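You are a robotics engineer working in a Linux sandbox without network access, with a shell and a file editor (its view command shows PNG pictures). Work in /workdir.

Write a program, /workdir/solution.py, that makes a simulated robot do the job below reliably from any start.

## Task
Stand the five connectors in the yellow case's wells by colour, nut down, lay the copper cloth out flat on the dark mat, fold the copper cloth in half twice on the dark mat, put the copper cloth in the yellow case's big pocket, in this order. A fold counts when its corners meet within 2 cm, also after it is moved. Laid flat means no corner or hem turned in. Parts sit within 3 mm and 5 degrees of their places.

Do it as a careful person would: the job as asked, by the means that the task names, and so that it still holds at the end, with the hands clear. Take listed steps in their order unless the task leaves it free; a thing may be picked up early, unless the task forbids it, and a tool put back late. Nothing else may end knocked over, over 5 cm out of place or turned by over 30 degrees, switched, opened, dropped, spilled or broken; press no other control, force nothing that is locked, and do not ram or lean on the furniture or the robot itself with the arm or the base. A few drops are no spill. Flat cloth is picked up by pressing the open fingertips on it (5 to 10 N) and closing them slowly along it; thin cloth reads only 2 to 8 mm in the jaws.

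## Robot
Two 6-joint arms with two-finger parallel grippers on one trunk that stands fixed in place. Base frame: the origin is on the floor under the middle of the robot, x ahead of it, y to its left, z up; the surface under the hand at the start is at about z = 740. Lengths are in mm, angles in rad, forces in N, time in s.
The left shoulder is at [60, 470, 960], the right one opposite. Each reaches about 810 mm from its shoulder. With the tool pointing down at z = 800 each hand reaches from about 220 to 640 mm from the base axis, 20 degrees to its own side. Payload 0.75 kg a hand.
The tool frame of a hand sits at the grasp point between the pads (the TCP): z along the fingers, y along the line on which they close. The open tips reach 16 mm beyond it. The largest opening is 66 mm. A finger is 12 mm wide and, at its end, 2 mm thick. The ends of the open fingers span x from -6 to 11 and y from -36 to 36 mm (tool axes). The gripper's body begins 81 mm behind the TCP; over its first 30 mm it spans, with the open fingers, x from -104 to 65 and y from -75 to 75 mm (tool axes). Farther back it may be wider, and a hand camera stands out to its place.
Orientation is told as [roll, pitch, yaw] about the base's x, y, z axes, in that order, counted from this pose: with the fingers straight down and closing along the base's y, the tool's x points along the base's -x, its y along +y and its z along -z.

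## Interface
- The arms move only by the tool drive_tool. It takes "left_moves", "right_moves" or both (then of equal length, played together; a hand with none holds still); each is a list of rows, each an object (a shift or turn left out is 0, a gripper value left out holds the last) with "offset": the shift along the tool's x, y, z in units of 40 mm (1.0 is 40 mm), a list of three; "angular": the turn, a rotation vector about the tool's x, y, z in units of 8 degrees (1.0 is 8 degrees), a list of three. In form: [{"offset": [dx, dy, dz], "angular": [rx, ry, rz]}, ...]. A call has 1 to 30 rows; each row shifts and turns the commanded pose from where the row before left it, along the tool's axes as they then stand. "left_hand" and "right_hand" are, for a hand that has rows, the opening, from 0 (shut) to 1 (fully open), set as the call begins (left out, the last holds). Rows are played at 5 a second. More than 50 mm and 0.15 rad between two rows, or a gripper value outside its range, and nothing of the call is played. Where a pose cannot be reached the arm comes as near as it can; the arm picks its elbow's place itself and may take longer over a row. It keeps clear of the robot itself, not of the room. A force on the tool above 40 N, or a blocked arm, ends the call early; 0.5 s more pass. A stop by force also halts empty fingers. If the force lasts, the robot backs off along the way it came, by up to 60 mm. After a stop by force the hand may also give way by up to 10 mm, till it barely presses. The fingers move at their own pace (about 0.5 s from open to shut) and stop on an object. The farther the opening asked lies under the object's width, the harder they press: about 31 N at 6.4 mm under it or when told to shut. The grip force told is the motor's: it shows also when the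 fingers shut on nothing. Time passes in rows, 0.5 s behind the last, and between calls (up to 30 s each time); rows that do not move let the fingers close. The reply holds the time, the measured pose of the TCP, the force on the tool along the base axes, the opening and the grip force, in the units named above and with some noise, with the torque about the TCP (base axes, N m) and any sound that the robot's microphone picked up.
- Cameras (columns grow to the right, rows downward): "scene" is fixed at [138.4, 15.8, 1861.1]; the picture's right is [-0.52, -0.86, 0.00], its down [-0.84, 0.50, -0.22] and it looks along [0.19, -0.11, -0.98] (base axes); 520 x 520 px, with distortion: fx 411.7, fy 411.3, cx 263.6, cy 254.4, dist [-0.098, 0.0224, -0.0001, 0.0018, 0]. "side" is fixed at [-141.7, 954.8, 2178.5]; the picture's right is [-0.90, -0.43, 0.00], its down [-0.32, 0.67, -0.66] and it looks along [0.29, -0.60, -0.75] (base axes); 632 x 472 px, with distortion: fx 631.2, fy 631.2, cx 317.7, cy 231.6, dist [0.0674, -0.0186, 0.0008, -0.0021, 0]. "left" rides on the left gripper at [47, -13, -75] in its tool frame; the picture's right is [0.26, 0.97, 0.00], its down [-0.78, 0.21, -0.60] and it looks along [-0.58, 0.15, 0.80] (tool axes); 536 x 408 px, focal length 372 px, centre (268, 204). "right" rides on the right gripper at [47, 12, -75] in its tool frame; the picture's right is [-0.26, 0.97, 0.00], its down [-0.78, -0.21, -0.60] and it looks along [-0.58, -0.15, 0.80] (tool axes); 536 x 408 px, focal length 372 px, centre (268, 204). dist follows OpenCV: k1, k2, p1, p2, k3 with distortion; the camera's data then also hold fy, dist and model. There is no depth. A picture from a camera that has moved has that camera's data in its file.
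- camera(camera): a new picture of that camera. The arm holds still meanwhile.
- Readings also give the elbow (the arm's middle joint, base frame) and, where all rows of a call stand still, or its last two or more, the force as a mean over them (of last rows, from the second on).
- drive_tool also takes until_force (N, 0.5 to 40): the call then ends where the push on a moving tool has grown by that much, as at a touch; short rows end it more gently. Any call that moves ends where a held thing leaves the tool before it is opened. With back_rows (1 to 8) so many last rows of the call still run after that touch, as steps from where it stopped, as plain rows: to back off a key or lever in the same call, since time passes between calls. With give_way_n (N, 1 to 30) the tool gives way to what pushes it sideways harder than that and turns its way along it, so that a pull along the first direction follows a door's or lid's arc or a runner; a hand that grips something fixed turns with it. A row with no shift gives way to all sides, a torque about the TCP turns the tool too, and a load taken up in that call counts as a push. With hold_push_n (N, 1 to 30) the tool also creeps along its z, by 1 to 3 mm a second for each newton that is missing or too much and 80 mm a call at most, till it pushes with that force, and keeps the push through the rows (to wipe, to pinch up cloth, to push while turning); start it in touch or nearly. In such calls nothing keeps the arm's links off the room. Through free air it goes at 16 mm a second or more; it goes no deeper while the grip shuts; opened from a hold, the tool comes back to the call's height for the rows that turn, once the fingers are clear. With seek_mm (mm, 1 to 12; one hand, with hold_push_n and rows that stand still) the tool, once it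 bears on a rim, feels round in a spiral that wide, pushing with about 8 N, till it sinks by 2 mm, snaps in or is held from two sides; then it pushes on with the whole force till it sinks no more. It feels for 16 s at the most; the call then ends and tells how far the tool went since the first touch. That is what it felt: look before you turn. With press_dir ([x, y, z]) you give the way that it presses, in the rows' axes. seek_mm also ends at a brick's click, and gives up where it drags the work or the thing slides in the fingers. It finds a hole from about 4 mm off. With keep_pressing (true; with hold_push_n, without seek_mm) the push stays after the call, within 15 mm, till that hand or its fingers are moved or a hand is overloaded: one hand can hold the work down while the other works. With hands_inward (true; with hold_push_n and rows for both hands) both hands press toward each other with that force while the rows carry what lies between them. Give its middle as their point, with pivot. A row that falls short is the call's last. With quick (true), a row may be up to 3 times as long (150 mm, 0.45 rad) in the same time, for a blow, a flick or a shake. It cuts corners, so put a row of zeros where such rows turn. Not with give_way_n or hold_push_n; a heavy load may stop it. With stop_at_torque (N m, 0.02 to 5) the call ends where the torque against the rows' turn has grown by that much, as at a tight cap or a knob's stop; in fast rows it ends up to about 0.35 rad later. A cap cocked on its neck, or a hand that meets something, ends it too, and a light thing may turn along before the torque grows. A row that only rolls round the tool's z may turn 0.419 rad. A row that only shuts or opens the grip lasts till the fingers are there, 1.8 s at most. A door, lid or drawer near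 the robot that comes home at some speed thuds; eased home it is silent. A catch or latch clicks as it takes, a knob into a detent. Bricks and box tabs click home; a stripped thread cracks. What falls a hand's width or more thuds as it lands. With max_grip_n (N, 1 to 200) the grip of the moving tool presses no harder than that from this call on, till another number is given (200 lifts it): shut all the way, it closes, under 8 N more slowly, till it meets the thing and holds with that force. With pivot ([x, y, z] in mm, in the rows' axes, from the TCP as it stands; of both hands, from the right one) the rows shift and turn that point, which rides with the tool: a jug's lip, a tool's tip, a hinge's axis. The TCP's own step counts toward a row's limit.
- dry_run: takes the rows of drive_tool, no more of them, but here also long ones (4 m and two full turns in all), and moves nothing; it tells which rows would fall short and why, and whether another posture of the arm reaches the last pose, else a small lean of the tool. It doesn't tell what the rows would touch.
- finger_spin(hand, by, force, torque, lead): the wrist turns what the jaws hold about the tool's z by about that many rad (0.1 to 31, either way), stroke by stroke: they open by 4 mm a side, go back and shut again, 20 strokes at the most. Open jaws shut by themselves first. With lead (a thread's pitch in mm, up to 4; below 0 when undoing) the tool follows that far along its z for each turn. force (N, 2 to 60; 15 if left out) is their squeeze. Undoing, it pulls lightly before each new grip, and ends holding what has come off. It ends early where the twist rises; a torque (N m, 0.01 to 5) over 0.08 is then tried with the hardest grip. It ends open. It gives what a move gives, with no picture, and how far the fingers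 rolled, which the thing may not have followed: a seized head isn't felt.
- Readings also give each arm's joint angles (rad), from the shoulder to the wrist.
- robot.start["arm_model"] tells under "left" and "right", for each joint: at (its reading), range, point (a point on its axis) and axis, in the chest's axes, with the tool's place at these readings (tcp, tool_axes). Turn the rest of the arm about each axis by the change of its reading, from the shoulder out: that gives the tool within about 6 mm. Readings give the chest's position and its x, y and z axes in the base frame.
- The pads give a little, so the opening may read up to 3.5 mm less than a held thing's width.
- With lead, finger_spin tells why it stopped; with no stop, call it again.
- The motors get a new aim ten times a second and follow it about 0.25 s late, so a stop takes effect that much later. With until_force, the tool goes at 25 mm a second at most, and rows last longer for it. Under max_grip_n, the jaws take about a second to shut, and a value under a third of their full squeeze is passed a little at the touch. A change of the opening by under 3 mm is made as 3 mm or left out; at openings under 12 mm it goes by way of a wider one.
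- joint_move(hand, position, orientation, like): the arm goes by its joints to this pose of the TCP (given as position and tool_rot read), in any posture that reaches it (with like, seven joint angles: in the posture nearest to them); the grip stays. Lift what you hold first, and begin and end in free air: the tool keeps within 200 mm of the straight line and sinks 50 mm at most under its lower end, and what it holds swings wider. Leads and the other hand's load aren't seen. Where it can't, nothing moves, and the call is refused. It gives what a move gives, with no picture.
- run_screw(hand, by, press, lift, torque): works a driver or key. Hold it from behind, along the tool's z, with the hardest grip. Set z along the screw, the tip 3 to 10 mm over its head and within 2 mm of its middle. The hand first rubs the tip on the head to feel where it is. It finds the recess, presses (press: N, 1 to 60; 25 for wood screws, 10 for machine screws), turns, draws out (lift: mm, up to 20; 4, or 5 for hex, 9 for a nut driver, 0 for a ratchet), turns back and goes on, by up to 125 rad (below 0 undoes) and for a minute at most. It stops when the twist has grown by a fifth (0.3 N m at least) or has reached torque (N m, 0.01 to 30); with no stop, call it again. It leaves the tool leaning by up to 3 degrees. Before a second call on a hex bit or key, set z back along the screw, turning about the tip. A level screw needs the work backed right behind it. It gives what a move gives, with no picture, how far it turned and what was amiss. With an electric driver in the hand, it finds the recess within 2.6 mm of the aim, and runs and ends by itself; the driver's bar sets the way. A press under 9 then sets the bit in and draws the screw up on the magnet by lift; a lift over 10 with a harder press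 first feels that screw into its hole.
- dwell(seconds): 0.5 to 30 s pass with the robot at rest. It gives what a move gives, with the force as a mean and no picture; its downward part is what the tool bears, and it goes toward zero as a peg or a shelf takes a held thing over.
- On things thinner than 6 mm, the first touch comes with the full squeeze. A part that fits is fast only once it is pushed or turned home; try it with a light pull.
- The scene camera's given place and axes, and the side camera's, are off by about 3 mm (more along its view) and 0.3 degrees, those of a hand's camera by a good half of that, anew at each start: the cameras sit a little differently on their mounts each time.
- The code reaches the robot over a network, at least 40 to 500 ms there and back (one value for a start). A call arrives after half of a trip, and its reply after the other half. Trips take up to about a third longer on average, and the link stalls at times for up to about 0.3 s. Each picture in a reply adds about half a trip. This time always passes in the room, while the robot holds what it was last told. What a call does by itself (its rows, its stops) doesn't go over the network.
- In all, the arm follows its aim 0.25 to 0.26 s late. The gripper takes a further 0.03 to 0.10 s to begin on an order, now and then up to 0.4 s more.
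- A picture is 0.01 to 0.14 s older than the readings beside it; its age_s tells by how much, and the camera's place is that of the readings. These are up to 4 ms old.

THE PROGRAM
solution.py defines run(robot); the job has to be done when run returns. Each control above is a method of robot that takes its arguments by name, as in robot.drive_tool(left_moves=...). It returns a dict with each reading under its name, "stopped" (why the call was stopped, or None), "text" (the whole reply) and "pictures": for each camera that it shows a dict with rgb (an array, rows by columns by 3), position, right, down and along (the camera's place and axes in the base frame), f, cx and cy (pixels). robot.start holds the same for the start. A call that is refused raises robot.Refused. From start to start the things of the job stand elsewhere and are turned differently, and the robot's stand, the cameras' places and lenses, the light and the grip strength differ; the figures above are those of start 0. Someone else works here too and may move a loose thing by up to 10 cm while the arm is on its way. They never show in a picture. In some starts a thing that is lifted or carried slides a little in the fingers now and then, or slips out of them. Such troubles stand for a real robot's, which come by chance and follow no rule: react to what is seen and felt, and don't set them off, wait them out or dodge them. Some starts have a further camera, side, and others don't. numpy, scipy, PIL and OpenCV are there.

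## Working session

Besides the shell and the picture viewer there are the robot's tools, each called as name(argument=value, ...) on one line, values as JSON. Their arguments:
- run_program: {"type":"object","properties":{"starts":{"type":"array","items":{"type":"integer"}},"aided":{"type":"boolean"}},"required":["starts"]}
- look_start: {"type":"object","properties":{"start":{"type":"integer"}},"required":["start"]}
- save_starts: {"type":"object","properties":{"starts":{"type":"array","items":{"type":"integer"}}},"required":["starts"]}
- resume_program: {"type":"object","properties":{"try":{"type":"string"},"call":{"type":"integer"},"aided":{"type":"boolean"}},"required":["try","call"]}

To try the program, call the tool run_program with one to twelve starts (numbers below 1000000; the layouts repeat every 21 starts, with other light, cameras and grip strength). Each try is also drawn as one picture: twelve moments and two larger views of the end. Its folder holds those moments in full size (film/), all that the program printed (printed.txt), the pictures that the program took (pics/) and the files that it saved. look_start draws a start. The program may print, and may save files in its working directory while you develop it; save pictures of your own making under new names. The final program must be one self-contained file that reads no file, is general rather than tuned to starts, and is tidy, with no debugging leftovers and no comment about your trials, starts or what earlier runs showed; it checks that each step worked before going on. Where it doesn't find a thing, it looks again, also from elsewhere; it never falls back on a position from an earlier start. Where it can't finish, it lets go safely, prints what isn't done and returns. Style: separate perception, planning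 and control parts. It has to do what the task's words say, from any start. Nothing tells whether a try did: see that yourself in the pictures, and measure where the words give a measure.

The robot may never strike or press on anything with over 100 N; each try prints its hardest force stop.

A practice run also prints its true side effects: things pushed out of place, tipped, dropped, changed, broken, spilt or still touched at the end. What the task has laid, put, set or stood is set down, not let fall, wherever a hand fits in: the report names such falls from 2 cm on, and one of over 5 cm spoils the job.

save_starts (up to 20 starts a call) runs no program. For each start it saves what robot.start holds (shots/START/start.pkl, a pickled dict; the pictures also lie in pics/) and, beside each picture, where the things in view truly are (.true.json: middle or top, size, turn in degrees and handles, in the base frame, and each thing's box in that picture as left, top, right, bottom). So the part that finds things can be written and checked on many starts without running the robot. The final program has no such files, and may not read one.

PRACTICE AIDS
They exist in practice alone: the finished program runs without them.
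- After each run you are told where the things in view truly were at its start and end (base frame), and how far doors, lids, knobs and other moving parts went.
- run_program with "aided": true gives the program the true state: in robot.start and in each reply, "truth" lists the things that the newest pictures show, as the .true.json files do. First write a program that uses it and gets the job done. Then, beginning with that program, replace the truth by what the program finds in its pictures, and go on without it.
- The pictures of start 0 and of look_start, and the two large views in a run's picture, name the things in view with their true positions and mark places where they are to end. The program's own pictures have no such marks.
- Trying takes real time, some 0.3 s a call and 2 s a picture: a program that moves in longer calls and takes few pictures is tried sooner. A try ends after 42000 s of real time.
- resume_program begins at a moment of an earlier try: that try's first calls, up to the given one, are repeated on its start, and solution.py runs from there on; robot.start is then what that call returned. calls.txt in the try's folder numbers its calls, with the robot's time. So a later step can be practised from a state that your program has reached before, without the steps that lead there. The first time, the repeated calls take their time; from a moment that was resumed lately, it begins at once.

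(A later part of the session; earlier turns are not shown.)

```bash
cd /workdir; cat src/70_seating.py src/60_survey.py
```

```text
# ======================================================================================
# Control: the connectors
# ======================================================================================

class Seating:
    """Stands the connectors in their wells with the right hand."""

    HAND = "right"
    HOVER_Z = 872.0
    MOST_STEPS = 22
    # Places to look from: offset in the case's frame, yaw (degrees).
    LOOKOUTS = [((-215, 50), 0), ((-200, -130), 0), ((-110, -190), -20), ((-170, -30), -60),
                ((-170, -30), 60), ((-230, 110), 50), ((-210, -220), -40), ((-20, -170), 20),
                ((-90, 20), 0), ((-150, 170), 20), ((-160, 260), 70), ((-20, 190), 30),
                ((20, -40), 0), ((-130, -290), -60), ((-190, 170), 120), ((-190, -140), -120)]
    # The lean with which a lying connector is taken; turned upright, it leaves the hand leaning the other way.
    RIGHTING_LEAN = 47 * DEG
    # How far the hand hovers toward its camera's side, so that all of a lying connector is in the picture.
    INTO_VIEW = 25.0

    def __init__(self, job):
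        self.job, self.rig, self.arm = job, job.rig, job.rig.arms[self.HAND]
        self.loose = {}
        self.seated = set()
        self.held = None

    def well(self, connector):
        return placed(self.job.case, WELLS[connector.name])

    def posts(self, but):
        """What stands in the way, as rows of [x, y, top, radius]."""
        walls = Outline.box(CASE_HALF, CASE_RIM_Z, 70, 0, 0).at(self.job.case).points
        pocket_edge = np.linspace(SQUARE[0], SQUARE[3], 50) * POCKET_HALF + POCKET_MIDDLE
        step = at_height(placed(self.job.case, pocket_edge), RING_Z)
        posts = [[*point, 1.0] for point in np.vstack([walls, step])]
        for name, other in CONNECTORS.items():
            if other is not but and name in self.seated:
                posts += other.posts(frame(np.eye(3), at_height(self.well(other), WELL_FLOOR_Z)))
            elif other is not but and name in self.loose:
                posts += other.posts(self.loose[name][0])
        return np.array(posts)

    def glide(self, *poses, **options):
        if self.rig.glide({self.HAND: poses}, **options) not in (None, OUT_OF_REACH):
            raise Setback("the hand was stopped on its way")

    def go_over(self, goal, **options):
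        """Takes the empty hand to a pose above everything on the table, rising first."""
        now = self.rig.pose(self.HAND)
        above = raised(goal, max(0, self.HOVER_Z - 10 - goal[2]))
        self.glide(raised(now, max(0, min(above[2], 900) - now[2])), above, goal, rest=1, **options)

    def note(self, view):
        """Takes from a picture where the connectors are that are not yet known to be seated."""
        for name in sorted(set(CONNECTORS) - self.seated):
            connector = CONNECTORS[name]
            if connector.in_well(view, self.well(connector)) is not None:
                self.seated.add(name)
                self.loose.pop(name, None)
                continue
            found = connector.find(view, self.job.mat, self.job.case)
            if found and found[1] > self.loose.get(name, (None, 0))[1]:
                self.loose[name] = found

    def look_round(self, sure):
        """Looks from one place after another till that share of each connector's edges has shown."""
        self.loose = {}
        for offset, yaw in self.LOOKOUTS:
            lookout = self.arm.reaching(placed(self.job.case, offset), 970, yaw * DEG)
            self.go_over(lookout, pace=45, gaps={self.HAND: FULL_GAP})
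            self.note(self.rig.look(self.HAND))
            if sum(share > sure for _, share in self.loose.values()) + len(self.seated) == len(CONNECTORS):
                break

    def spot(self, connector):
        """Looks again at a loose connector. Gives its frame."""
        view, last_seen = self.rig.look(self.HAND), self.loose[connector.name][0]
        if not connector.upright(last_seen) and connector.in_well(view, self.well(connector)) is not None:
            self.seated.add(connector.name)
            raise Setback(f"the {connector.name} connector is in its well already")
        found = connector.find(view, self.job.mat, self.job.case, last_seen)
        if not found or connector.upright(found[0]) != connector.upright(last_seen):
            raise Setback(f"the {connector.name} connector is not where it was")
        self.loose[connector.name] = found
        return found[0]

    def pick_up(self, connector, gap, plan):
        """Grips a loose connector in the pose that plan gives for its frame."""
        rig, hand = self.rig, self.HAND
        where = self.loose[connector.name][0]
        for _ in range(4):
            grip = plan(where)
            if grip is None:
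                raise Setback(f"the {connector.name} connector is out of reach")
            hover = backed(grip, self.HOVER_Z - grip[2])
            if not connector.upright(where):
                hover[:3] += self.INTO_VIEW * frame_of(grip)[:3, 0]
            self.go_over(hover, pace=40, gaps={hand: FULL_GAP})
            before, where = where, self.spot(connector)
            if norm(connector.middle(where) - connector.middle(before)) < 6:
                break
        grip[:2] += (connector.middle(where) - connector.middle(before))[:2]
        clear = max(post[2] for post in connector.posts(where)) + TIP + 12 - grip[2]
        self.glide(backed(grip, clear + 10), pace=12, gaps={hand: gap}, heed=0.5)
        rig.descend({hand: grip}, [clear], backed)
        before, where = where, self.spot(connector)
        if norm(connector.middle(where) - connector.middle(before)) > 6:
            raise Setback(f"the {connector.name} connector has been moved")
        grip[:2] += (connector.middle(where) - connector.middle(before))[:2]
        rig.descend({hand: grip}, np.linspace(clear, 0, 5)[1:], backed)
        rig.still([hand], 4, gaps={hand: 0}, max_grip_n=200)
        if connector.upright(where):
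            where = frame(turn(grip[3] * UP), where[:3, 3])
        self.held = np.linalg.inv(rig.tool(hand)) @ where
        self.held[1, 3] -= connector.middle(self.held)[1]
        del self.loose[connector.name]
        self.check_hold(connector)

    def check_hold(self, connector):
        if self.rig.gap(self.HAND) < connector.radius:
            self.held = None
            raise Setback(f"the {connector.name} connector is not in the fingers")

    def lowest(self, connector, p):
        """The height of the held connector's lowest point when the hand has that pose."""
        where = frame_of(p) @ self.held
        return min(moved(where, [0 * UP, connector.length * UP])[:, 2]) - connector.radius * norm(where[:2, 2])

    def carry(self, connector, goal):
        """Carries the connector, as low as it safely can, to over the goal."""
        rig, hand = self.rig, self.HAND
        now = rig.pose(hand)
        via, height = low_path(now[:2], goal[:2], self.posts(connector))
        if not connector.upright(rig.tool(hand) @ self.held):
            height = self.posts(connector)[:, 2].max() + 25
        start, end = (raised(p, height - self.lowest(connector, p)) for p in (now, goal))
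        self.glide(raised(start, 6), pace=12)
        if rig.pose(hand)[2] < start[2] - 5:
            rig.settle({hand: raised(start, 6)})
        between = (start + end) / 2
        self.glide(np.r_[via, between[2:]], end, pace=20, rest=1)
        self.check_hold(connector)

    def let_go(self, gap):
        """Opens and draws the fingers back."""
        self.rig.still([self.HAND], 3, gaps={self.HAND: gap})
        self.held = None
        now = self.rig.pose(self.HAND)
        self.glide(backed(now, 55), raised(backed(now, 55), max(0, self.HOVER_Z - backed(now, 55)[2])), pace=25, rest=1)

    def set_down(self, connector, upright):
        """Puts the held connector on a free spot of the mat; if lying, across the arm's line, to be taken again."""
        spot = at_height(placed(self.job.mat, (-35, -80)), MAT_Z)
        bearing = self.arm.bearing(spot)
        where = frame(np.eye(3), spot) if upright else connector.lying(spot, 0.0)
        poses = holding_poses(self.arm, self.held, where, connector.side_height)
        poses = [p for p in poses if abs(p[3] - bearing) < 2.3]

        def dislike(p):
            nutward = -(frame_of(p) @ self.held)[:2, 2]
            return 0.2 * abs(p[3] - bearing) - min(self.arm.slack(p), 70) / 20 - 2 * nutward @ way(bearing - 1.2)

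        goal = roomiest(self.arm, poses, 0.0, self.posts(connector), dislike)
        if goal is None:
            raise Setback("there is no place to set the connector down")
        self.carry(connector, goal)
        self.glide(raised(goal, 28), pace=12)
        self.rig.descend({self.HAND: goal}, [18, 9, 3, -2])
        self.loose[connector.name] = (self.rig.tool(self.HAND) @ self.held, 0.5)
        self.let_go(2 * connector.radius + 24)

    def stand_up(self, connector):
        """Stands a lying connector up, after laying it where the leaning hand has room."""
        gap, posts = 2 * connector.radius + 14, self.posts(connector)

        def leaning(where):
            return lying_grip(self.arm, connector, where, gap, posts, [self.RIGHTING_LEAN])

        def steep(where):
            return lying_grip(self.arm, connector, where, gap, posts, np.arange(-0.3, 0.31, 0.1))

        where = self.loose[connector.name][0]
        middle = connector.middle(where)
        roomy = norm(posts[:, :2] - middle[:2]).min() > 125 and leaning(where) is not None
        self.pick_up(connector, gap, leaning if roomy else steep)
        self.set_down(connector, roomy)

    def over_well(self, connector, yaw):
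        """The hand's pose, at that yaw, that has the nut upright at the mouth of the well."""
        poses = holding_poses(self.arm, self.held, frame(np.eye(3), at_height(self.well(connector), RING_Z)))
        return min(poses, key=lambda p: abs(p[3] - yaw))

    def aim(self, connector):
        """Looks at the held connector and at the wells."""
        self.check_hold(connector)
        view = self.rig.look(self.HAND)
        self.held = connector.held(view, self.held)
        case = case_near(view, self.job.case)
        if case is None:
            raise Setback("the wells are not where they were")
        self.job.case = case

    def depth(self):
        return RING_Z - (self.rig.tool(self.HAND) @ self.held)[2, 3]

    def line_up(self, connector, yaw):
        """Brings the nut to just above the well's mouth. Gives the pose at the mouth."""
        rig, hand = self.rig, self.HAND
        for _ in range(3):
            heights = [height for height in (50, 36, 26, 18) if height < 3 - self.depth()]
            rig.descend({hand: self.over_well(connector, yaw)}, heights[-3:])
            self.aim(connector)
            mouth = self.over_well(connector, yaw)
            rig.descend({hand: mouth}, [12, 7, 3])
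            if norm(rig.pose(hand)[:2] - mouth[:2]) < 1.5:
                break
            self.glide(raised(mouth, 30), pace=15, heed=0.0)
        return mouth

    def press_home(self):
        """Pushes lightly till the nut sinks no more; at the rim it feels for the hole. Gives whether it is home."""
        depth, sought = self.depth(), False
        for _ in range(8):
            self.rig.still([self.HAND], 5, hold_push_n=5)
            before, depth = depth, self.depth()
            if depth - before < 1:
                if depth > 8 or sought:
                    break
                sought = True
                self.rig.still([self.HAND], 3, hold_push_n=6, seek_mm=4)
        return depth > 18

    def put_in(self, connector):
        """Carries the connector to its well, lowers it to the floor and lets go."""
        rig, hand, gap = self.rig, self.HAND, 2 * connector.radius + 14
        now, posts = rig.pose(hand), self.posts(connector)
        seats = holding_poses(self.arm, self.held, frame(np.eye(3), at_height(self.well(connector), WELL_FLOOR_Z)))
        bearing = self.arm.bearing(self.well(connector))
        seats = [p for p in seats if abs(p[3] - bearing) < 1.8]
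        seat = roomiest(self.arm, seats, gap, posts, lambda p: 2 * abs(p[3] - now[3]))
        if seat is None:
            raise Setback("the wells are out of reach")
        self.carry(connector, seat)
        for _ in range(3):
            mouth = self.line_up(connector, seat[3])
            rig.descend({hand: mouth}, [-3])
            if self.press_home():
                self.check_hold(connector)
                return self.let_go(gap)
            self.glide(raised(mouth, 42), pace=12)
        raise Setback(f"the {connector.name} connector does not go into its well")

    def seat(self, connector):
        gap, posts = 2 * connector.radius + 18, self.posts(connector)
        self.pick_up(connector, gap, lambda where: standing_grip(self.arm, connector, where[:3, 3], gap, posts))
        self.put_in(connector)
        self.rig.still([self.HAND], 1, gaps={self.HAND: FULL_GAP})
        if connector.in_well(self.rig.look(self.HAND), self.well(connector)) is None:
            raise Setback(f"the {connector.name} connector is not to be seen in its well")
        self.seated.add(connector.name)

    def recover(self, connector):
        """Sets down what the hand still holds, and looks where everything is."""
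        try:
            if self.held is not None:
                self.check_hold(connector)
                self.set_down(connector, connector.upright(self.rig.tool(self.HAND) @ self.held))
        except Setback:
            pass
        self.let_go(min(FULL_GAP, self.rig.gap(self.HAND) + 12))
        self.job.find_landmarks()
        self.look_round(0.72)

    def run(self):
        """Gives the names of the connectors that could not be seated."""
        failures, searches = dict.fromkeys(CONNECTORS, 0), 0
        for _ in range(self.MOST_STEPS):
            missing = [name for name in CONNECTORS if name not in self.seated and failures[name] < 6]
            waiting = [name for name in missing if name in self.loose]
            if not missing or (not waiting and searches == 3):
                break
            connector = CONNECTORS[min(waiting or missing, key=failures.get)]
            try:
                if waiting:
                    step = self.seat if connector.upright(self.loose[connector.name][0]) else self.stand_up
                    self.job.report(f"{step.__name__} {connector.name}")
                    step(connector)
                else:
                    searches += 1
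                    self.look_round(0.65)
            except Setback as trouble:
                self.job.report(trouble)
                failures[connector.name] += 1
                self.recover(connector)
        return sorted(set(CONNECTORS) - self.seated)


# ======================================================================================
# The job
# ======================================================================================

PARK = {"left": pose((170, 690), 1020, 0.6), "right": pose((170, -690), 1020, -0.6)}
OUTLOOK = {"left": pose((260, 220), 1120, -0.4), "right": pose((260, -300), 1120, 0.2)}

# Places from which the hands look at the landmarks: offset, height, yaw, lean (degrees).
SURVEY_VIEWS = {
    "right": [("case", (-170, 0), 1030, 0, (0, 0)), ("case", (-120, 0), 880, 0, (0, 0)),
              ("case", (-100, 60), 900, -55, (0, 0)), ("case", (-60, -20), 960, 10, (-22, 0)),
              ("case", (-110, -70), 900, 65, (0, 0)), ("mat", (-130, -200), 1000, 45, (0, 0)),
              ("mat", (-110, -60), 900, 130, (10, 15)), ("mat", (-60, -70), 940, 55, (12, 16)),
              ("mat", (60, -120), 890, -40, (20, 15))],
    "left": [("mat", (-160, 140), 1030, -40, (0, 0)), ("mat", (-100, 200), 900, 0, (0, 0)),
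             ("mat", (60, 170), 870, 5, (22, -12)), ("mat", (-60, 50), 950, -80, (10, -20)),
             ("mat", (-120, -30), 890, -90, (12, -30)), ("mat", (-110, 130), 890, -140, (0, 0)),
             ("mat", (-130, 150), 880, 100, (0, 0))],
}


class Job:
    """What all steps share: the robot, where the mat and the case are, and how the hands hold the cloth."""

    def __init__(self, robot):
        self.rig = Rig(robot)
        self.mat = self.case = None
        self.touch = np.array([2.0, 2.0])
        self.held = {}

    def clock(self):
        return self.rig.readings["clock"]

    def report(self, text):
        print(f"{self.clock():5.0f} s: {text}")

    def park(self, *hands):
        """Takes the hands up and out of the fixed cameras' way."""
        rig = self.rig
        paths = {}
        for hand in hands:
            now = rig.pose(hand)
            if norm(now[:3] - PARK[hand][:3]) > 40:
                clear = now if now[2] > 900 else rig.arms[hand].reaching(now[:2], 890, now[3], now[4:])
                paths[hand] = [clear, PARK[hand]]
        if paths and rig.glide(paths, pace=45):
            for hand in [*paths] * 2:
                rig.glide({hand: [PARK[hand]]}, pace=30)

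    def overviews(self, free=HANDS):
        """Pictures of the bench from one place after another, with the free hands out of the way."""
        self.park(*free)
        for camera in self.rig.fixed_cameras:
            yield self.rig.look(camera)
        for hand in free:
            self.rig.glide({hand: [OUTLOOK[hand]]}, pace=45, rest=1)
            view = self.rig.look(hand)
            self.park(hand)
            yield view

    def first_seen(self, find, what, free=HANDS):
        for view in self.overviews(free):
            found = find(view)
            if found is not None:
                return found
        raise Setback(f"the {what} is not to be seen")

    def find_landmarks(self):
        """Finds the mat and the case again, in case they have been moved."""
        scene = next(self.overviews())
        for name, place in (("mat", find_mat(scene)), ("case", find_case(scene))):
            if place is not None and norm(place[:2] - getattr(self, name)[:2]) > 4:
                setattr(self, name, place)

    def learn_tone(self, camera, view):
        """Takes a camera's colour cast from its first good view of the mat."""
        tone = None if camera in self.rig.tones else view.tone_on(self.mat)
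        if tone:
            self.rig.tones[camera] = tone
            view.set_tone(tone)

    def survey(self):
        """Finds the mat and the case, and measures each arm's errors against them."""
        rig = self.rig
        self.mat = self.first_seen(find_mat, "mat")
        scene = rig.look("scene")
        self.learn_tone("scene", scene)
        self.case = self.first_seen(find_case, "case")
        survey = Survey(rig.arms, self.mat, self.case)
        survey.add("scene", scene, 0.9 * DEG)
        for hand in HANDS:
            doubt = 9 * DEG
            for landmark, offset, z, yaw, lean in SURVEY_VIEWS[hand]:
                goal = pose(getattr(survey, landmark)[:2] + offset, z, yaw * DEG, np.array(lean) * DEG)
                if rig.arms[hand].joints_for(goal) is None:
                    continue
                rig.glide({hand: [goal]}, pace=45, rest=1)
                view = rig.look(hand)
                self.learn_tone(hand, view)
                if survey.add(hand, view, doubt):
                    survey.solve()
                    doubt = 2.7 * DEG
            self.park(hand)
        self.mat, self.case, rig.scene_twist = survey.mat, survey.case, survey.scene_twist
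```

```bash
cd /workdir; cat src/40_planning.py src/50_control.py
```

```text
# ======================================================================================
# Planning
# ======================================================================================

def finger_room(p, gap, posts):
    """The least distance from the fingers, which widen upward, to posts [x, y, top, radius]."""
    x, y, z = moved(np.linalg.inv(frame_of(p)), posts[:, :3]).T
    rise = np.maximum(TIP - z, 0)
    beside = np.maximum(np.abs(x) - 10 - 0.3 * rise, 0)
    behind = np.maximum(np.abs(y) - gap / 2 - 3 - 0.22 * rise, np.maximum(gap / 2 - np.abs(y), -5))
    room = np.where(beside > 0, np.hypot(beside, np.maximum(behind, 0)), behind) - posts[:, 3]
    return np.min(room[z < TIP + 3], initial=100.0)


def roomiest(arm, poses, gap, posts, dislike):
    """Of the poses that the arm has, also higher up, the one that leaves the fingers most room; or None."""
    for p in sorted(poses, key=lambda p: dislike(p) - min(finger_room(p, gap, posts), 16)):
        if arm.takes(p) and arm.joints_for(raised(p, 90)) is not None:
            return p
    return None


def standing_grip(arm, connector, foot, gap, posts):
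    """The pose that takes a standing connector from above. Near the robot's plate it leans inward."""
    bearing, z = arm.bearing(foot), foot[2] + connector.grip_height
    poses = []
    for yaw in bearing + np.arange(-100, 101, 5) * DEG:
        lean = min(0.0, most_lean_ahead(at_height(foot, z - TIP), yaw) - 0.03) / max(np.cos(yaw), 0.1)
        poses += [pose(foot, z, yaw, lean * way(yaw))] * int(lean > -0.35)
    return roomiest(arm, poses, gap, posts, lambda p: 2 * abs(p[3] - bearing) + 20 * norm(p[4:]))


def lying_grip(arm, connector, where, gap, posts, leans):
    """The pose that takes a lying connector across its body, leaning toward its nut by one of the leans."""
    middle, nutward = connector.middle(where), unit(-where[:2, 2])
    bearing = arm.bearing(middle)
    poses = []
    for way_round, lean, roll, aside in itertools.product((1, -1), leans, (0, -0.2, 0.2), range(-6, 7, 2)):
        if way_round * lean > -0.5:
            yaw = bearing + wrap(heading(way_round * nutward) - bearing)
            z = middle[2] - connector.radius + 2.5 + FINGER_HALF * abs(np.sin(lean)) + gap / 2 * abs(roll)
            across = left_of(nutward)
            poses.append(by_tips(pose(middle[:2] + aside * across, z, yaw, lean * nutward + roll * across)))

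    def dislike(p):
        off = moved(np.linalg.inv(frame_of(p)), middle)
        return abs(p[3] - bearing) + 0.3 * abs(off[1]) + 20 * abs(p[4:] @ left_of(nutward)) + 3 * abs(p[4:] @ nutward)

    return roomiest(arm, poses, gap, posts, dislike)


def holding_poses(arm, held, where, height=0.0):
    """Poses that bring a held thing into that frame, turned any way about the vertical through it at that height."""
    pivot = frame(np.eye(3), moved(where, height * UP))
    return [pose_of(pivot @ twist(np.r_[yaw * UP, 0, 0, 0]) @ np.linalg.inv(pivot) @ where @ np.linalg.inv(held),
                    arm.bearing(pivot[:2, 3])) for yaw in np.arange(0, 360, 5) * DEG]


def low_path(start, end, posts):
    """A way for a connector's foot, round the posts if that lets it stay lower. Gives its turning point and height."""
    def height(via):
        points = np.vstack([np.linspace(start, via, 30), np.linspace(via, end, 30)])
        near = norm(posts[:, None, :2] - points).min(1) < posts[:, 3] + 28
        return max(CASE_RIM_Z, posts[near, 2].max(initial=0.0)) + 18

    vias = [(start + end) / 2] + [end + (-50, dy) for dy in (0, -30, 30)] + [end + (55, dy) for dy in (0, -60, 60)]
    via = min(vias, key=lambda via: height(via) + 0.03 * (norm(via - start) + norm(end - via)))
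    return via, height(via)


def pinch_pose(arm, tip, z, depth, tilt=0.0, liked_lean=0.0):
    """Fingers that close on the tip's outward line, depth mm inside it, the outer one lower by tilt.

    Both fingertips have to bear, so the hand may only lean across that line, on which it then
    sets their lower edges. Where that is not enough to reach, the line is turned.
    """
    xy = tip.xy - depth * tip.outward
    bearing = arm.bearing(xy)
    swing = wrap(heading(tip.outward) + np.pi / 2 - bearing, np.pi)
    for share in np.arange(1, -0.01, -0.05):
        yaw = bearing + share * swing
        closing = left_of(way(yaw)) * np.sign(left_of(way(yaw)) @ tip.outward)
        for lean in sorted(np.arange(-0.36, 0.76, 0.03), key=lambda lean: abs(lean - liked_lean)):
            edge = FINGER_HALF * np.clip(lean / 0.1, -1, 1)
            p = by_tips(pose(xy + edge * way(yaw), z + edge * np.sin(lean), yaw, lean * way(yaw) - tilt * closing))
            if arm.takes(p) and arm.joints_for(raised(p, 55)) is not None:
                return p
    return None


def ridge_pose(arm, spot, z, liked_lean):
    """Fingers that close across the spot's outward line, and so raise a ridge along it."""
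    return pinch_pose(arm, Tip(spot.xy, left_of(spot.outward)), z, 0.0, liked_lean=liked_lean)


def pinch_cost(arm, tip):
    """How awkward the tip is for this arm, in rad of leaning and turning."""
    p = pinch_pose(arm, tip, MAT_Z, 11)
    if p is None:
        return np.inf
    return norm(p[4:]) + 2 * abs(way(p[3]) @ tip.outward)


def share_out(arms, tips):
    """Gives two tips to the hands. Returns how awkward that is, and which hand takes which."""
    spots = dict(zip(HANDS, sorted(tips, key=lambda tip: -tip.xy[1])))
    across = unit(spots["left"].xy - spots["right"].xy)[1]
    return sum(pinch_cost(arms[hand], spots[hand]) for hand in HANDS) + 1 - across, spots


def turns_over(spots, shape):
    """Whether cloth that is lifted by these tips and drawn toward the robot lands on its other face."""
    return left_of(spots["left"].xy - spots["right"].xy) @ (shape.middle - spots["right"].xy) > 0


def best_edge(arms, pairs, shape):
    """Of pairs of neighbouring corners, the one to lay the cloth by. Turning it over undoes curls."""
    def cost(pair):
        awkward, spots = share_out(arms, pair)
        return 10 * awkward + pair[0].flaw + pair[1].flaw - 10 * turns_over(spots, shape)

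    return share_out(arms, min(pairs, key=cost))[1]


def best_tip(arm, shape):
    """The tip of a heap that looks most like a free corner; None if the arm reaches none."""
    costs = {tip: tip.flaw + 8 * pinch_cost(arm, tip) + 0.1 * tip.xy.sum() for tip in shape.tips()[:6]}
    return min((tip for tip in costs if np.isfinite(costs[tip])), key=costs.get, default=None)


MOST_DENT = 13.0
# How blunt the corners may look, from the near right on: to need no smoothing, and to pass after it.
NEAT_CORNERS, FLAT_CORNERS = (9, 5, 5, 9), (9, 7, 7, 9)


def turned_in(corners, limits):
    """Where those corners are bent that are blunter than their limits."""
    return [Tip(tip.inside(tip.flaw + 4).xy, tip.outward, flaw=tip.flaw + 4)
            for tip, limit in zip(corners, limits) if tip.flaw > limit]


def cloth_place(mat):
    """Where the middle of the flat cloth should be: on the mat, and in good reach of both hands."""
    return np.array([np.clip(432, mat[0] - 32, mat[0] + 25), mat[1] + 19])


def strip_place(mat):
    """Where the middle of the first fold should be: on the mat, and with room for both hands side by side."""
    return np.array([469.0, np.clip(-20, mat[1] - 34, mat[1] + 34)])


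def hangs_over(shape, mat):
    """Whether the cloth reaches the bench's near edge, which runs just outside the mat."""
    return shape.points[:, 0].min() < mat[0] - MAT_HALF - 34


def is_square(shape):
    """Whether all of the cloth lies open, but for its corners."""
    corners = shape.frame()
    hems_whole = all(norm(corners - dent.xy).min() < 45 for dent in shape.dents(MOST_DENT))
    return shape.share > 0.94 and side_lengths(corners).min() > CLOTH_SIDE - 16 and hems_whole


def lies_ready(shape, mat):
    """Whether the open cloth lies on the mat, straight and in reach."""
    corners = shape.frame()
    askew = heading(corners[1] + corners[2] - corners[0] - corners[3])
    return (np.abs(unplaced(mat, corners)).max() < MAT_HALF + 2 and abs(askew) < 10 * DEG
            and norm(shape.middle - cloth_place(mat)) < 35 and corners[:, 0].min() > 240)


def measures(shape, length, width, slack):
    """Whether the cloth fills a rectangle with these sides along x and y. Layers that miss each other lengthen them."""
    corners = shape.frame()
    filled = shape.share * CLOTH_SIDE ** 2 / cv2.contourArea(corners.astype(np.float32))
    excess = side_lengths(corners) - SEEN_WIDER - [length, width] * 2
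    return filled > 0.88 and excess.min() > -32 and excess.max() < slack


def pocket_entry(case):
    """The middle of the pocket's wall on the mat's side, pointing into the pocket."""
    inward = way(case[2] - np.pi / 2)
    return Tip(placed(case, POCKET_MIDDLE) - CASE_HALF[1] * inward, inward)


def packet_place(case):
    """Where the near end of the second fold should lie: in reach, and nearly in line with the pocket."""
    entry, y = pocket_entry(case).xy, -70.0
    return np.array([np.clip(entry[0] - CLOTH_SIDE / 4 - 0.35 * (y - entry[1]), 325, 390), y])


def beyond_pocket(shape, case):
    """How far the cloth reaches beyond the pocket's floor."""
    return (np.abs(unplaced(case, shape.points) - POCKET_MIDDLE) - POCKET_HALF).max()


# ======================================================================================
# Control: the robot's calls, in true poses
# ======================================================================================

OUT_OF_REACH = "out of reach"


class Rig:
    """Moves the hands and takes pictures, with the arms' errors taken out."""

    MAX_ROWS = 30

    def __init__(self, robot):
        self.robot = robot
        self.readings = {key: value for key, value in robot.start.items() if key != "pictures"}
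        chest = np.array(self.readings["chest position"])
        self.arms = {hand: Arm(self.readings["arm_model"][hand], chest) for hand in HANDS}
        self.aims = {hand: self.read_frame(hand) for hand in HANDS}
        self.fixed_cameras = [camera for camera in ("scene", "side") if camera in robot.start.get("pictures", {})]
        self.tones = {}
        self.scene_twist = np.zeros(6)

    def call(self, control, **arguments):
        try:
            reply = getattr(self.robot, control)(**arguments)
        except self.robot.Refused as refusal:
            raise Setback(f"a call was refused: {refusal}") from refusal
        self.readings.update({key: value for key, value in reply.items() if key != "pictures"})
        return reply

    def joints(self, hand):
        return np.array(self.readings[hand + "_joint angles"])[Arm.JOINTS]

    def read_frame(self, hand):
        rotation = Rotation.from_euler("xyz", self.readings[hand + "_tool_rot"]).as_matrix()
        return frame(rotation @ FINGERS_DOWN, self.readings[hand + "_position"])

    def tool(self, hand):
        return self.arms[hand].correction(self.joints(hand)) @ self.read_frame(hand)

    def pose(self, hand):
        tool = self.tool(hand)
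        return pose_of(tool, self.arms[hand].bearing(tool[:3, 3]) - self.joints(hand)[5] * self.arms[hand].roll_sign)

    def lag(self, hand):
        """The twist from where the hand was told to be to where it is."""
        return twist_of(np.linalg.inv(self.aims[hand]) @ self.read_frame(hand))

    def gap(self, hand):
        return self.readings[hand + "_finger_gap"]

    def look(self, camera):
        view = View(self.call("camera", camera=camera)["pictures"][camera], self.tones.get(camera))
        if camera in HANDS:
            view.joints, view.tool, view.gap = self.joints(camera), self.tool(camera), self.gap(camera)
            view.frame = self.arms[camera].true_camera(view.joints, view.read_frame)
        elif camera == "scene":
            view.frame = view.read_frame @ twist(self.scene_twist)
        return view

    def rows(self, hand, poses, start, longest=1.0):
        """Rows that lead from the read frame start through the true poses."""
        arm, q, rows = self.arms[hand], self.joints(hand), []
        for p in poses:
            solved = arm.joints_for(p, 0.0)
            q = q if solved is None else solved
            goal = np.linalg.inv(arm.correction(q)) @ frame_of(p)
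            step = np.linalg.inv(start) @ goal
            shift, rotvec = step[:3, 3], rotvec_of(step[:3, :3])
            shift = shift * min(1.0, longest * 49 / max(norm(shift), 1e-9))
            rotvec = rotvec * min(1.0, longest * 0.148 / max(norm(rotvec), 1e-9))
            rows.append(np.r_[rotvec, shift])
            start = start @ twist(rows[-1])
        return rows

    @staticmethod
    def moves(rows):
        return {hand + "_moves": [{"offset": (s[3:] / 40).tolist(), "angular": (s[:3] / (8 * DEG)).tolist()}
                                  for s in steps] for hand, steps in rows.items()}

    def drive(self, rows, gaps=None, **options):
        """Plays rows (hand: list of twists in the tool's axes). Gives why it stopped, or None."""
        count = len(next(iter(rows.values())))
        for first in range(0, count, self.MAX_ROWS):
            part = {hand: steps[first:first + self.MAX_ROWS] for hand, steps in rows.items()}
            arguments = self.moves(part)
            if first == 0:
                arguments.update({hand + "_hand": float(gap / FULL_GAP) for hand, gap in (gaps or {}).items()})
            reply = self.call("drive_tool", **arguments, **options)
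            stopped = reply["stopped"] or (OUT_OF_REACH if OUT_OF_REACH in reply["text"] else None)
            for hand, steps in part.items():
                for step in steps:
                    self.aims[hand] = self.aims[hand] @ twist(step)
                if stopped or norm(self.lag(hand)[3:]) > 45:
                    self.aims[hand] = self.read_frame(hand)
                elif "hold_push_n" in options:
                    self.aims[hand] = self.aims[hand] @ frame(np.eye(3), self.lag(hand)[5] * UP)
            if stopped:
                return stopped
        return None

    def glide(self, paths, pace=35.0, gaps=None, rest=0, heed=0.2, **options):
        """Leads the hands through their poses (hand: list of poses), pace mm a row.

        heed: the share of the joints' present lag that the way makes up for.
        """
        paths = {hand: [self.pose(hand), *path] for hand, path in paths.items()}
        legs = {hand: list(zip(path, path[1:])) for hand, path in paths.items()}
        poses = {hand: [] for hand in paths}
        for leg in zip(*legs.values()):
            count = max(max(norm(b[:3] - a[:3]) / pace, norm(b[3:] - a[3:]) / min(0.125, pace / 150))
                        for a, b in leg)
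            count = max(1, int(np.ceil(count - 0.2)))
            for hand, (a, b) in zip(paths, leg):
                poses[hand] += [a + (b - a) * (k + 1) / count for k in range(count)]
        for hand in paths:
            self.aims[hand] = self.aims[hand] @ twist(heed * self.lag(hand))
        rows = {hand: self.rows(hand, poses[hand], self.aims[hand]) + [np.zeros(6)] * rest
                for hand in paths}
        return self.drive(rows, gaps, **options)

    def settle(self, goals, **options):
        """A short step to the goals (hand: pose) that makes up for the joints' present lag."""
        stopped = self.glide({hand: [goal] for hand, goal in goals.items()}, pace=5, heed=0.75, **options)
        if stopped and stopped != OUT_OF_REACH:
            raise Setback("the way is blocked")

    def descend(self, goals, heights, offset=raised, **options):
        """Comes down on the goals step by step. The joints keep turning one way, so their lag is steady."""
        for height in heights:
            self.settle({hand: offset(goal, height) for hand, goal in goals.items()}, **options)

    def slide(self, hand, start, finish, push):
        """Moves the pressing hand from one pose to the other, and makes up for what friction holds back."""
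        for _ in range(3):
            frames = [frame_of(p) for p in np.linspace(start, finish, int(norm(finish[:2] - start[:2]) / 10) + 2)]
            self.drive({hand: steps_through(frames)}, hold_push_n=push)
            start = np.r_[self.pose(hand)[:2], finish[2:]]
            if norm(finish[:2] - start[:2]) < 3:
                break

    def still(self, hands, count, gaps=None, **options):
        return self.drive({hand: [np.zeros(6)] * count for hand in hands}, gaps, **options)
```

```bash
cd /workdir; cat src/35_cloth.py
```

```text
# ======================================================================================
# Perception: the cloth
# ======================================================================================

TABLE = Plan((150, -660), (740, 640), 1.5)
SEEN_WIDER = 5.0


class Tip:
    """A pointed place on the cloth's outline.

    flaw is how far it is from a square corner, rise how high it stands over the table.
    """

    def __init__(self, xy, outward, flaw=0.0, rise=0.0):
        self.xy, self.outward, self.flaw, self.rise = np.asarray(xy, float), unit(outward), flaw, rise

    def shifted(self, by):
        return Tip(self.xy + by, self.outward, self.flaw, self.rise)

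    def inside(self, depth):
        return self.shifted(-depth * self.outward)

    def flat(self):
        """The tip as it would lie if it were not raised."""
        return Tip(self.xy + min(self.rise ** 2 / 40, self.rise) * self.outward, self.outward, self.flaw)


def copper_map(view, grid, z):
    """Where on a grid of points at that height the picture shows copper cloth."""
    pixels = view.project(at_height(grid, z))
    chroma = view.sample(view.chroma, pixels)
    redness = chroma[..., 0] - 0.45 * chroma[..., 1]
    seen = view.shows(pixels, none_of(DARK, RED, YELLOW))
    slate = ndimage.maximum_filter(view.labels == SLATE, 7)
    mask = seen & (redness > np.where(view.pick(slate, pixels, False), 0.14, 0.17))
    return cv2.morphologyEx(mask.astype(np.uint8), cv2.MORPH_OPEN, np.ones((3, 3)))


class Shape:
    """The cloth's outline from above, as points STEP mm apart, anticlockwise."""

    STEP = 2.0

    def __init__(self, contour):
        if cv2.contourArea(contour.astype(np.float32), True) < 0:
            contour = contour[::-1]
        contour = ndimage.gaussian_filter1d(contour, 1.2, axis=0, mode="wrap")
        closed = np.vstack([contour, contour[:1]])
        run = np.r_[0, np.cumsum(norm(np.diff(closed, axis=0)))]
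        stations = np.arange(0, run[-1], self.STEP)
        self.points = np.stack([np.interp(stations, run, closed[:, k]) for k in (0, 1)], 1)
        moments = cv2.moments(self.points.astype(np.float32))
        self.share = moments["m00"] / CLOTH_SIDE ** 2
        self.middle = np.array([moments["m10"], moments["m01"]]) / moments["m00"]

    @staticmethod
    def seen_in(view):
        """The largest patch of cloth on the table, or None."""
        contours, _ = cv2.findContours(copper_map(view, TABLE.xy, MAT_Z + 2), cv2.RETR_EXTERNAL, cv2.CHAIN_APPROX_NONE)
        largest = max(contours, key=cv2.contourArea, default=None)
        if largest is None or cv2.contourArea(largest) * TABLE.cell ** 2 < 0.05 * CLOTH_SIDE ** 2:
            return None
        return Shape(TABLE.to_xy(largest[:, 0]))

    def stretch(self, index, first, last):
        """The points from first to last mm along the outline from a point."""
        steps = np.arange(round(first / self.STEP), round(last / self.STEP) + 1)
        return self.points[(index + steps) % len(self.points)]

    def tip_at(self, index, leg=40):
        legs = [self.stretch(index, -leg, -8)[::-1], self.stretch(index, 8, leg)]
        ways = [unit(part[-4:].mean(0) - part[:4].mean(0)) for part in legs]
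        bends = [np.abs((part - part.mean(0)) @ left_of(along)).max() for part, along in zip(legs, ways)]
        angle = wrap(heading(ways[0]) - heading(ways[1]) - np.pi) + np.pi
        normals = left_of(np.array(ways))
        point = self.points[index]
        offsets = [(part.mean(0) - point) @ normal for part, normal in zip(legs, normals)]
        blunt = norm(np.linalg.lstsq(normals, offsets, rcond=0.1)[0])
        flaw = sum(bends) + max(0.0, blunt - 3) + 20 * abs(angle - np.pi / 2)
        outward = unit(point - self.stretch(index, -24, 24).mean(0))
        return Tip(point + 2.5 * outward, outward, flaw)

    def tips(self):
        """All pointed places, the most like a corner first."""
        before, after = (np.roll(self.points, k, 0) for k in (8, -8))
        bulge = ((self.points - before) * -left_of(unit(after - before))).sum(1)
        peaks = (bulge == ndimage.maximum_filter1d(bulge, 15, mode="wrap")) & (bulge > 4)
        return sorted((self.tip_at(index) for index in np.flatnonzero(peaks)), key=lambda tip: tip.flaw)

    def farthest(self, direction):
        return self.tip_at(int((self.points @ direction).argmax()))

    def core(self):
        """A place deep inside it, toward the near left."""
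        places = Plan(self.points.min(0), self.points.max(0), 10.0).xy.reshape(-1, 2)
        return min(places, key=lambda xy: max(self.beyond(xy), -65) + 0.03 * (xy[0] - xy[1]))

    def box(self):
        """The corners of the tightest rectangle round it, anticlockwise."""
        corners = cv2.boxPoints(cv2.minAreaRect(self.points.astype(np.float32))).astype(float)
        return corners[np.argsort(heading((corners - corners.mean(0)).T))]

    def corners(self):
        """The tips toward the rectangle's corners."""
        box = self.box()
        return [self.farthest(unit(box[k] - box[k - 1]) + unit(box[k] - box[k - 3])) for k in range(4)]

    def frame(self):
        """Where the outer lines of its four sides meet, anticlockwise from the near right."""
        box = self.box()
        normals, offsets = [], []
        for a, b in zip(np.roll(box, 1, 0), box):
            along = unit(b - a)
            run, depth = (self.points - a) @ along, (self.points - a) @ left_of(along)
            near = (depth < 45) & (np.abs(run / norm(b - a) - 0.5) < 0.38)
            run, depth, line = run[near], depth[near], np.zeros(2)
            for slack in (20, 10, 5, 3, 3) * int(near.sum() > 10):
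                miss = depth - np.polyval(line, run)
                line = np.polyfit(run, depth, 1, w=1 / np.hypot(1, np.maximum(miss, -0.3 * miss) * 2 / slack))
            normals.append(left_of(along) - line[0] * along)
            offsets.append(normals[-1] @ a + line[1])
        return np.array([np.linalg.solve([normals[k], normals[k - 3]], [offsets[k], offsets[k - 3]]) for k in range(4)])

    def beyond(self, xy):
        """How far a point lies outside the outline (below 0: inside)."""
        return -cv2.pointPolygonTest(self.points.astype(np.float32), (float(xy[0]), float(xy[1])), True)

    def dents(self, least):
        """Places where the outline falls short of its frame by more than that, the deepest first."""
        corners = self.frame()
        border = np.vstack([np.linspace(a, b, 40, endpoint=False) for a, b in zip(corners, np.roll(corners, -1, 0))])
        depths = np.array([self.beyond(xy) for xy in border])
        dents = []
        for k in np.argsort(-depths):
            if depths[k] > least and all(norm(border[k] - dent.xy) > 65 for dent in dents):
                inner = self.points[norm(self.points - border[k]) < depths[k] + 2].mean(0)
                dents.append(Tip(inner, border[k] - inner, flaw=depths[k]))
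        return dents


def side_middles(corners):
    """The middles of a frame's sides with their ways outward: right, far, left, near."""
    middles = (corners + np.roll(corners, -1, 0)) / 2
    return [Tip(middles[k], middles[k] - middles[k - 2]) for k in range(4)]


def frame_tips(corners):
    """A frame's corners with their ways outward: near right, far right, far left, near left."""
    return [Tip(corners[k], unit(corners[k] - corners[k - 1]) + unit(corners[k] - corners[k - 3])) for k in range(4)]


def side_lengths(corners):
    return norm(np.roll(corners, -1, 0) - corners)


def tip_near(view, tip, z, slack):
    """The tip as a hand's camera shows it from close by; None if it isn't within slack."""
    plan = Plan(tip.xy - 25 - slack, tip.xy + 25 + slack, 0.75)
    offsets = plan.xy[copper_map(view, plan.xy, z + tip.rise) > 0] - tip.xy
    along, across = offsets @ tip.outward, offsets @ left_of(tip.outward)
    near = (np.abs(across) < max(16, 0.7 * slack)) & (along > -10 - slack)
    if near.sum() < 40:
        return None
    reach = along[near] - 0.15 * np.abs(across[near])
    offset = offsets[near][reach > reach.max() - 0.8].mean(0)
    return tip.shifted(offset) if norm(offset) < slack else None


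def tip_in_space(inner, outer, tip, z, slack):
    """The tip with its rise, from a view from over the cloth and one from over the tip."""
    first, second = (tip_near(view, Tip(tip.xy, tip.outward, tip.flaw), z, slack) for view in (inner, outer))
    if first is None or second is None:
        return second
    slopes = [(seen.xy - view.eye[:2]) / (view.eye[2] - z) for seen, view in ((first, inner), (second, outer))]
    rise = np.clip((first.xy - second.xy) @ tip.outward / ((slopes[0] - slopes[1]) @ tip.outward), 0, 30)
    return Tip(second.xy - rise * slopes[1], tip.outward, tip.flaw, rise)


def hem_near(view, spot, z, slack=25):
    """The spot moved onto the hem as a hand's camera shows it; None if no hem is within slack."""
    runs, across = np.arange(-slack, slack, 0.5), np.arange(-22, 22.1, 2)
    grid = spot.xy + runs[None, :, None] * spot.outward + across[:, None, None] * left_of(spot.outward)
    ends = [runs[line > 0].max() for line in copper_map(view, grid, z) if line.any()]
    if len(ends) < 8 or np.median(ends) > slack - 2:
        return None
    return spot.shifted(np.median(ends) * spot.outward)


def lies_at(view, hem, z):
    """Whether cloth lies on the mat just inside that place of a hem."""
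    runs, across = np.arange(4, 14, 0.5), np.arange(-12, 12.1, 1)
    grid = hem.xy - runs[None, :, None] * hem.outward + across[:, None, None] * left_of(hem.outward)
    return copper_map(view, grid, z).mean() > 0.5


def bluntness(view, corner, z):
    """By how much a corner of the flat cloth is cut off, as a hand's camera shows it."""
    plan = Plan(corner.xy - 60, corner.xy + 60, 0.75)
    points = plan.xy[copper_map(view, plan.xy, z) > 0]
    if not len(points):
        return 60.0
    slant = 0.6
    right, ahead, left = ((points @ turned(corner.outward, angle)).max() for angle in (-slant, 0.0, slant))
    return ((right + left) / 2 / np.cos(slant) - ahead) / np.tan(slant)


def innermost_line(shade):
    """The thin dark line that crosses all rows of a grey picture nearest to its plain first columns.

    Gives its column in each row.
    """
    slopes = np.arange(-2, 3)
    curvatures = [ndimage.gaussian_filter(shade, 1.6, order=order) for order in ((2, 0), (1, 1), (0, 2))]
    gains = []
    for slope in slopes:
        a, b = unit((-slope, 1))
        ridge = a * a * curvatures[0] + 2 * a * b * curvatures[1] + b * b * curvatures[2]
        ridge = sum(np.roll(ridge, (k, k * slope), (0, 1)) for k in range(-int(7 * b), int(7 * b) + 1))
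        grain = 1.48 * np.median(np.abs(ridge[:, :60])) + 1e-6
        strength = np.clip(ridge / grain - 1.7, -1, 1.2) * np.exp((200 - np.arange(shade.shape[1])) / 80)
        gains.append(strength - 0.25 * (abs(slope) != 1))
    total, steps = np.zeros(shade.shape[1]), []
    for gain in np.swapaxes(gains, 0, 1):
        options = gain + [ndimage.shift(total, slope, order=0, cval=-1e9) for slope in slopes]
        total = options.max(0)
        steps.append(slopes[options.argmax(0)])
    columns = [int(total.argmax())]
    for step in steps[:0:-1]:
        columns.append(columns[-1] - step[columns[-1]])
    return columns[::-1]


class Stack:
    """The free corners of the folded cloth from close by: the top layer's, and those that show under it.

    spread is how far apart they lie, offset the way from the top one to the others.
    """

    def __init__(self, view, corner, z):
        across, along = np.arange(-50, 50.1, 0.5), np.arange(-115, 20, 0.5)
        grid = corner.xy + across[:, None, None] * left_of(corner.outward) + along[None, :, None] * corner.outward
        shade = view.sample(view.logs.mean(-1), view.project(at_height(grid, z + 6)))
        edge = grid[np.arange(len(grid)), innermost_line(shade)]
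        reach = ndimage.gaussian_filter1d(edge @ corner.outward, 2)
        self.top = edge[reach > reach.max() - 0.7].mean(0)

        chroma = view.sample(cv2.GaussianBlur(view.chroma, (0, 0), 1), view.project(at_height(grid, z + 2)))
        alike = norm(chroma - np.median(chroma[:, :60], (0, 1))) < 0.4
        patches = ndimage.label(ndimage.binary_opening(alike, np.ones((3, 3))))[0]
        cloth = grid[patches == np.bincount(patches[:, :60].ravel()).argmax()]
        lower = np.array([cloth[(cloth @ turned(corner.outward, angle)).argmax()] for angle in (-0.45, 0.45)])
        self.offset = lower.mean(0) - self.top
        self.spread = max(*norm(lower - self.top), norm(lower[0] - lower[1]))
```

```bash
cd /workdir; nproc; free -g | head -2; ls runs/065_start136/; head -5 runs/065_start136/calls.txt; ls runs/065_start136/pics | head; grep -v 'text:' runs/065_start136/printed.txt | cut -c1-150 | tail -70
```

```text
2
               total        used        free      shared  buff/cache   available
Mem:               3           0           3           0           0           3
calls.txt
film
film.png
pics
printed.txt
solution.py
1 4.4 s drive_tool
2 4.8 s camera
3 6.3 s camera
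4 7.0 s camera
5 13.5 s drive_tool
000_left.json
000_left.png
000_right.json
000_right.png
000_scene.json
000_scene.png
000_side.json
000_side.png
002_scene.json
002_scene.png
  104 s: seat white
  159 s: seat blue
  207 s: seat orange
  252 s: seat red
  297 s: seat green
  358 s: open_out: the cloth covers 20% of its size
  524 s: corners cut off by 2.5, 10.1, 1.0, 1.7 mm
  524 s: smooth: the cloth covers 100% of its size
  573 s: corners cut off by 2.6, 12.9, 0.9, 1.7 mm
  573 s: lay_again: the cloth covers 101% of its size
  649 s: corners cut off by 3.1, 12.4, 0.5, 1.4 mm
  649 s: smooth: the cloth covers 103% of its size
  698 s: corners cut off by 3.0, 13.1, 0.9, 1.8 mm
  698 s: lay_again: the cloth covers 103% of its size
  772 s: corners cut off by 2.6, 13.1, 1.0, 5.6 mm
  772 s: smooth: the cloth covers 103% of its size
  822 s: corners cut off by 2.9, 12.1, 0.4, 5.5 mm
  822 s: lay_again: the cloth covers 105% of its size
  901 s: corners cut off by 8.8, 0.5, 9.5, 5.5 mm
  901 s: smooth: the cloth covers 103% of its size
  951 s: corners cut off by 8.9, 0.0, 7.5, 4.2 mm
  951 s: lay_again: the cloth covers 103% of its size
 1028 s: corners cut off by 1.6, 8.4, 3.3, 11.4 mm
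 1028 s: smooth: the cloth covers 103% of its size
 1101 s: corners cut off by 2.6, 5.9, 3.4, 2.5 mm
 1101 s: halve: the cloth covers 103% of its size
 1153 s: corners 14.6 and 6.4 mm apart
 1153 s: quarter: the cloth covers 53% of its size
 1244 s: square_up: the cloth covers 27% of its size
 1289 s: corners 24.2 mm apart, the top one off by [22. -9.]
 1289 s: draw_top: the cloth covers 27% of its size
 1318 s: corners 15.8 mm apart, the top one off by [  7. -14.]
 1318 s: stow: the cloth covers 26% of its size
 1372 s: corners 15.5 mm apart, the top one off by [11. -9.]
 1376 s: done
```

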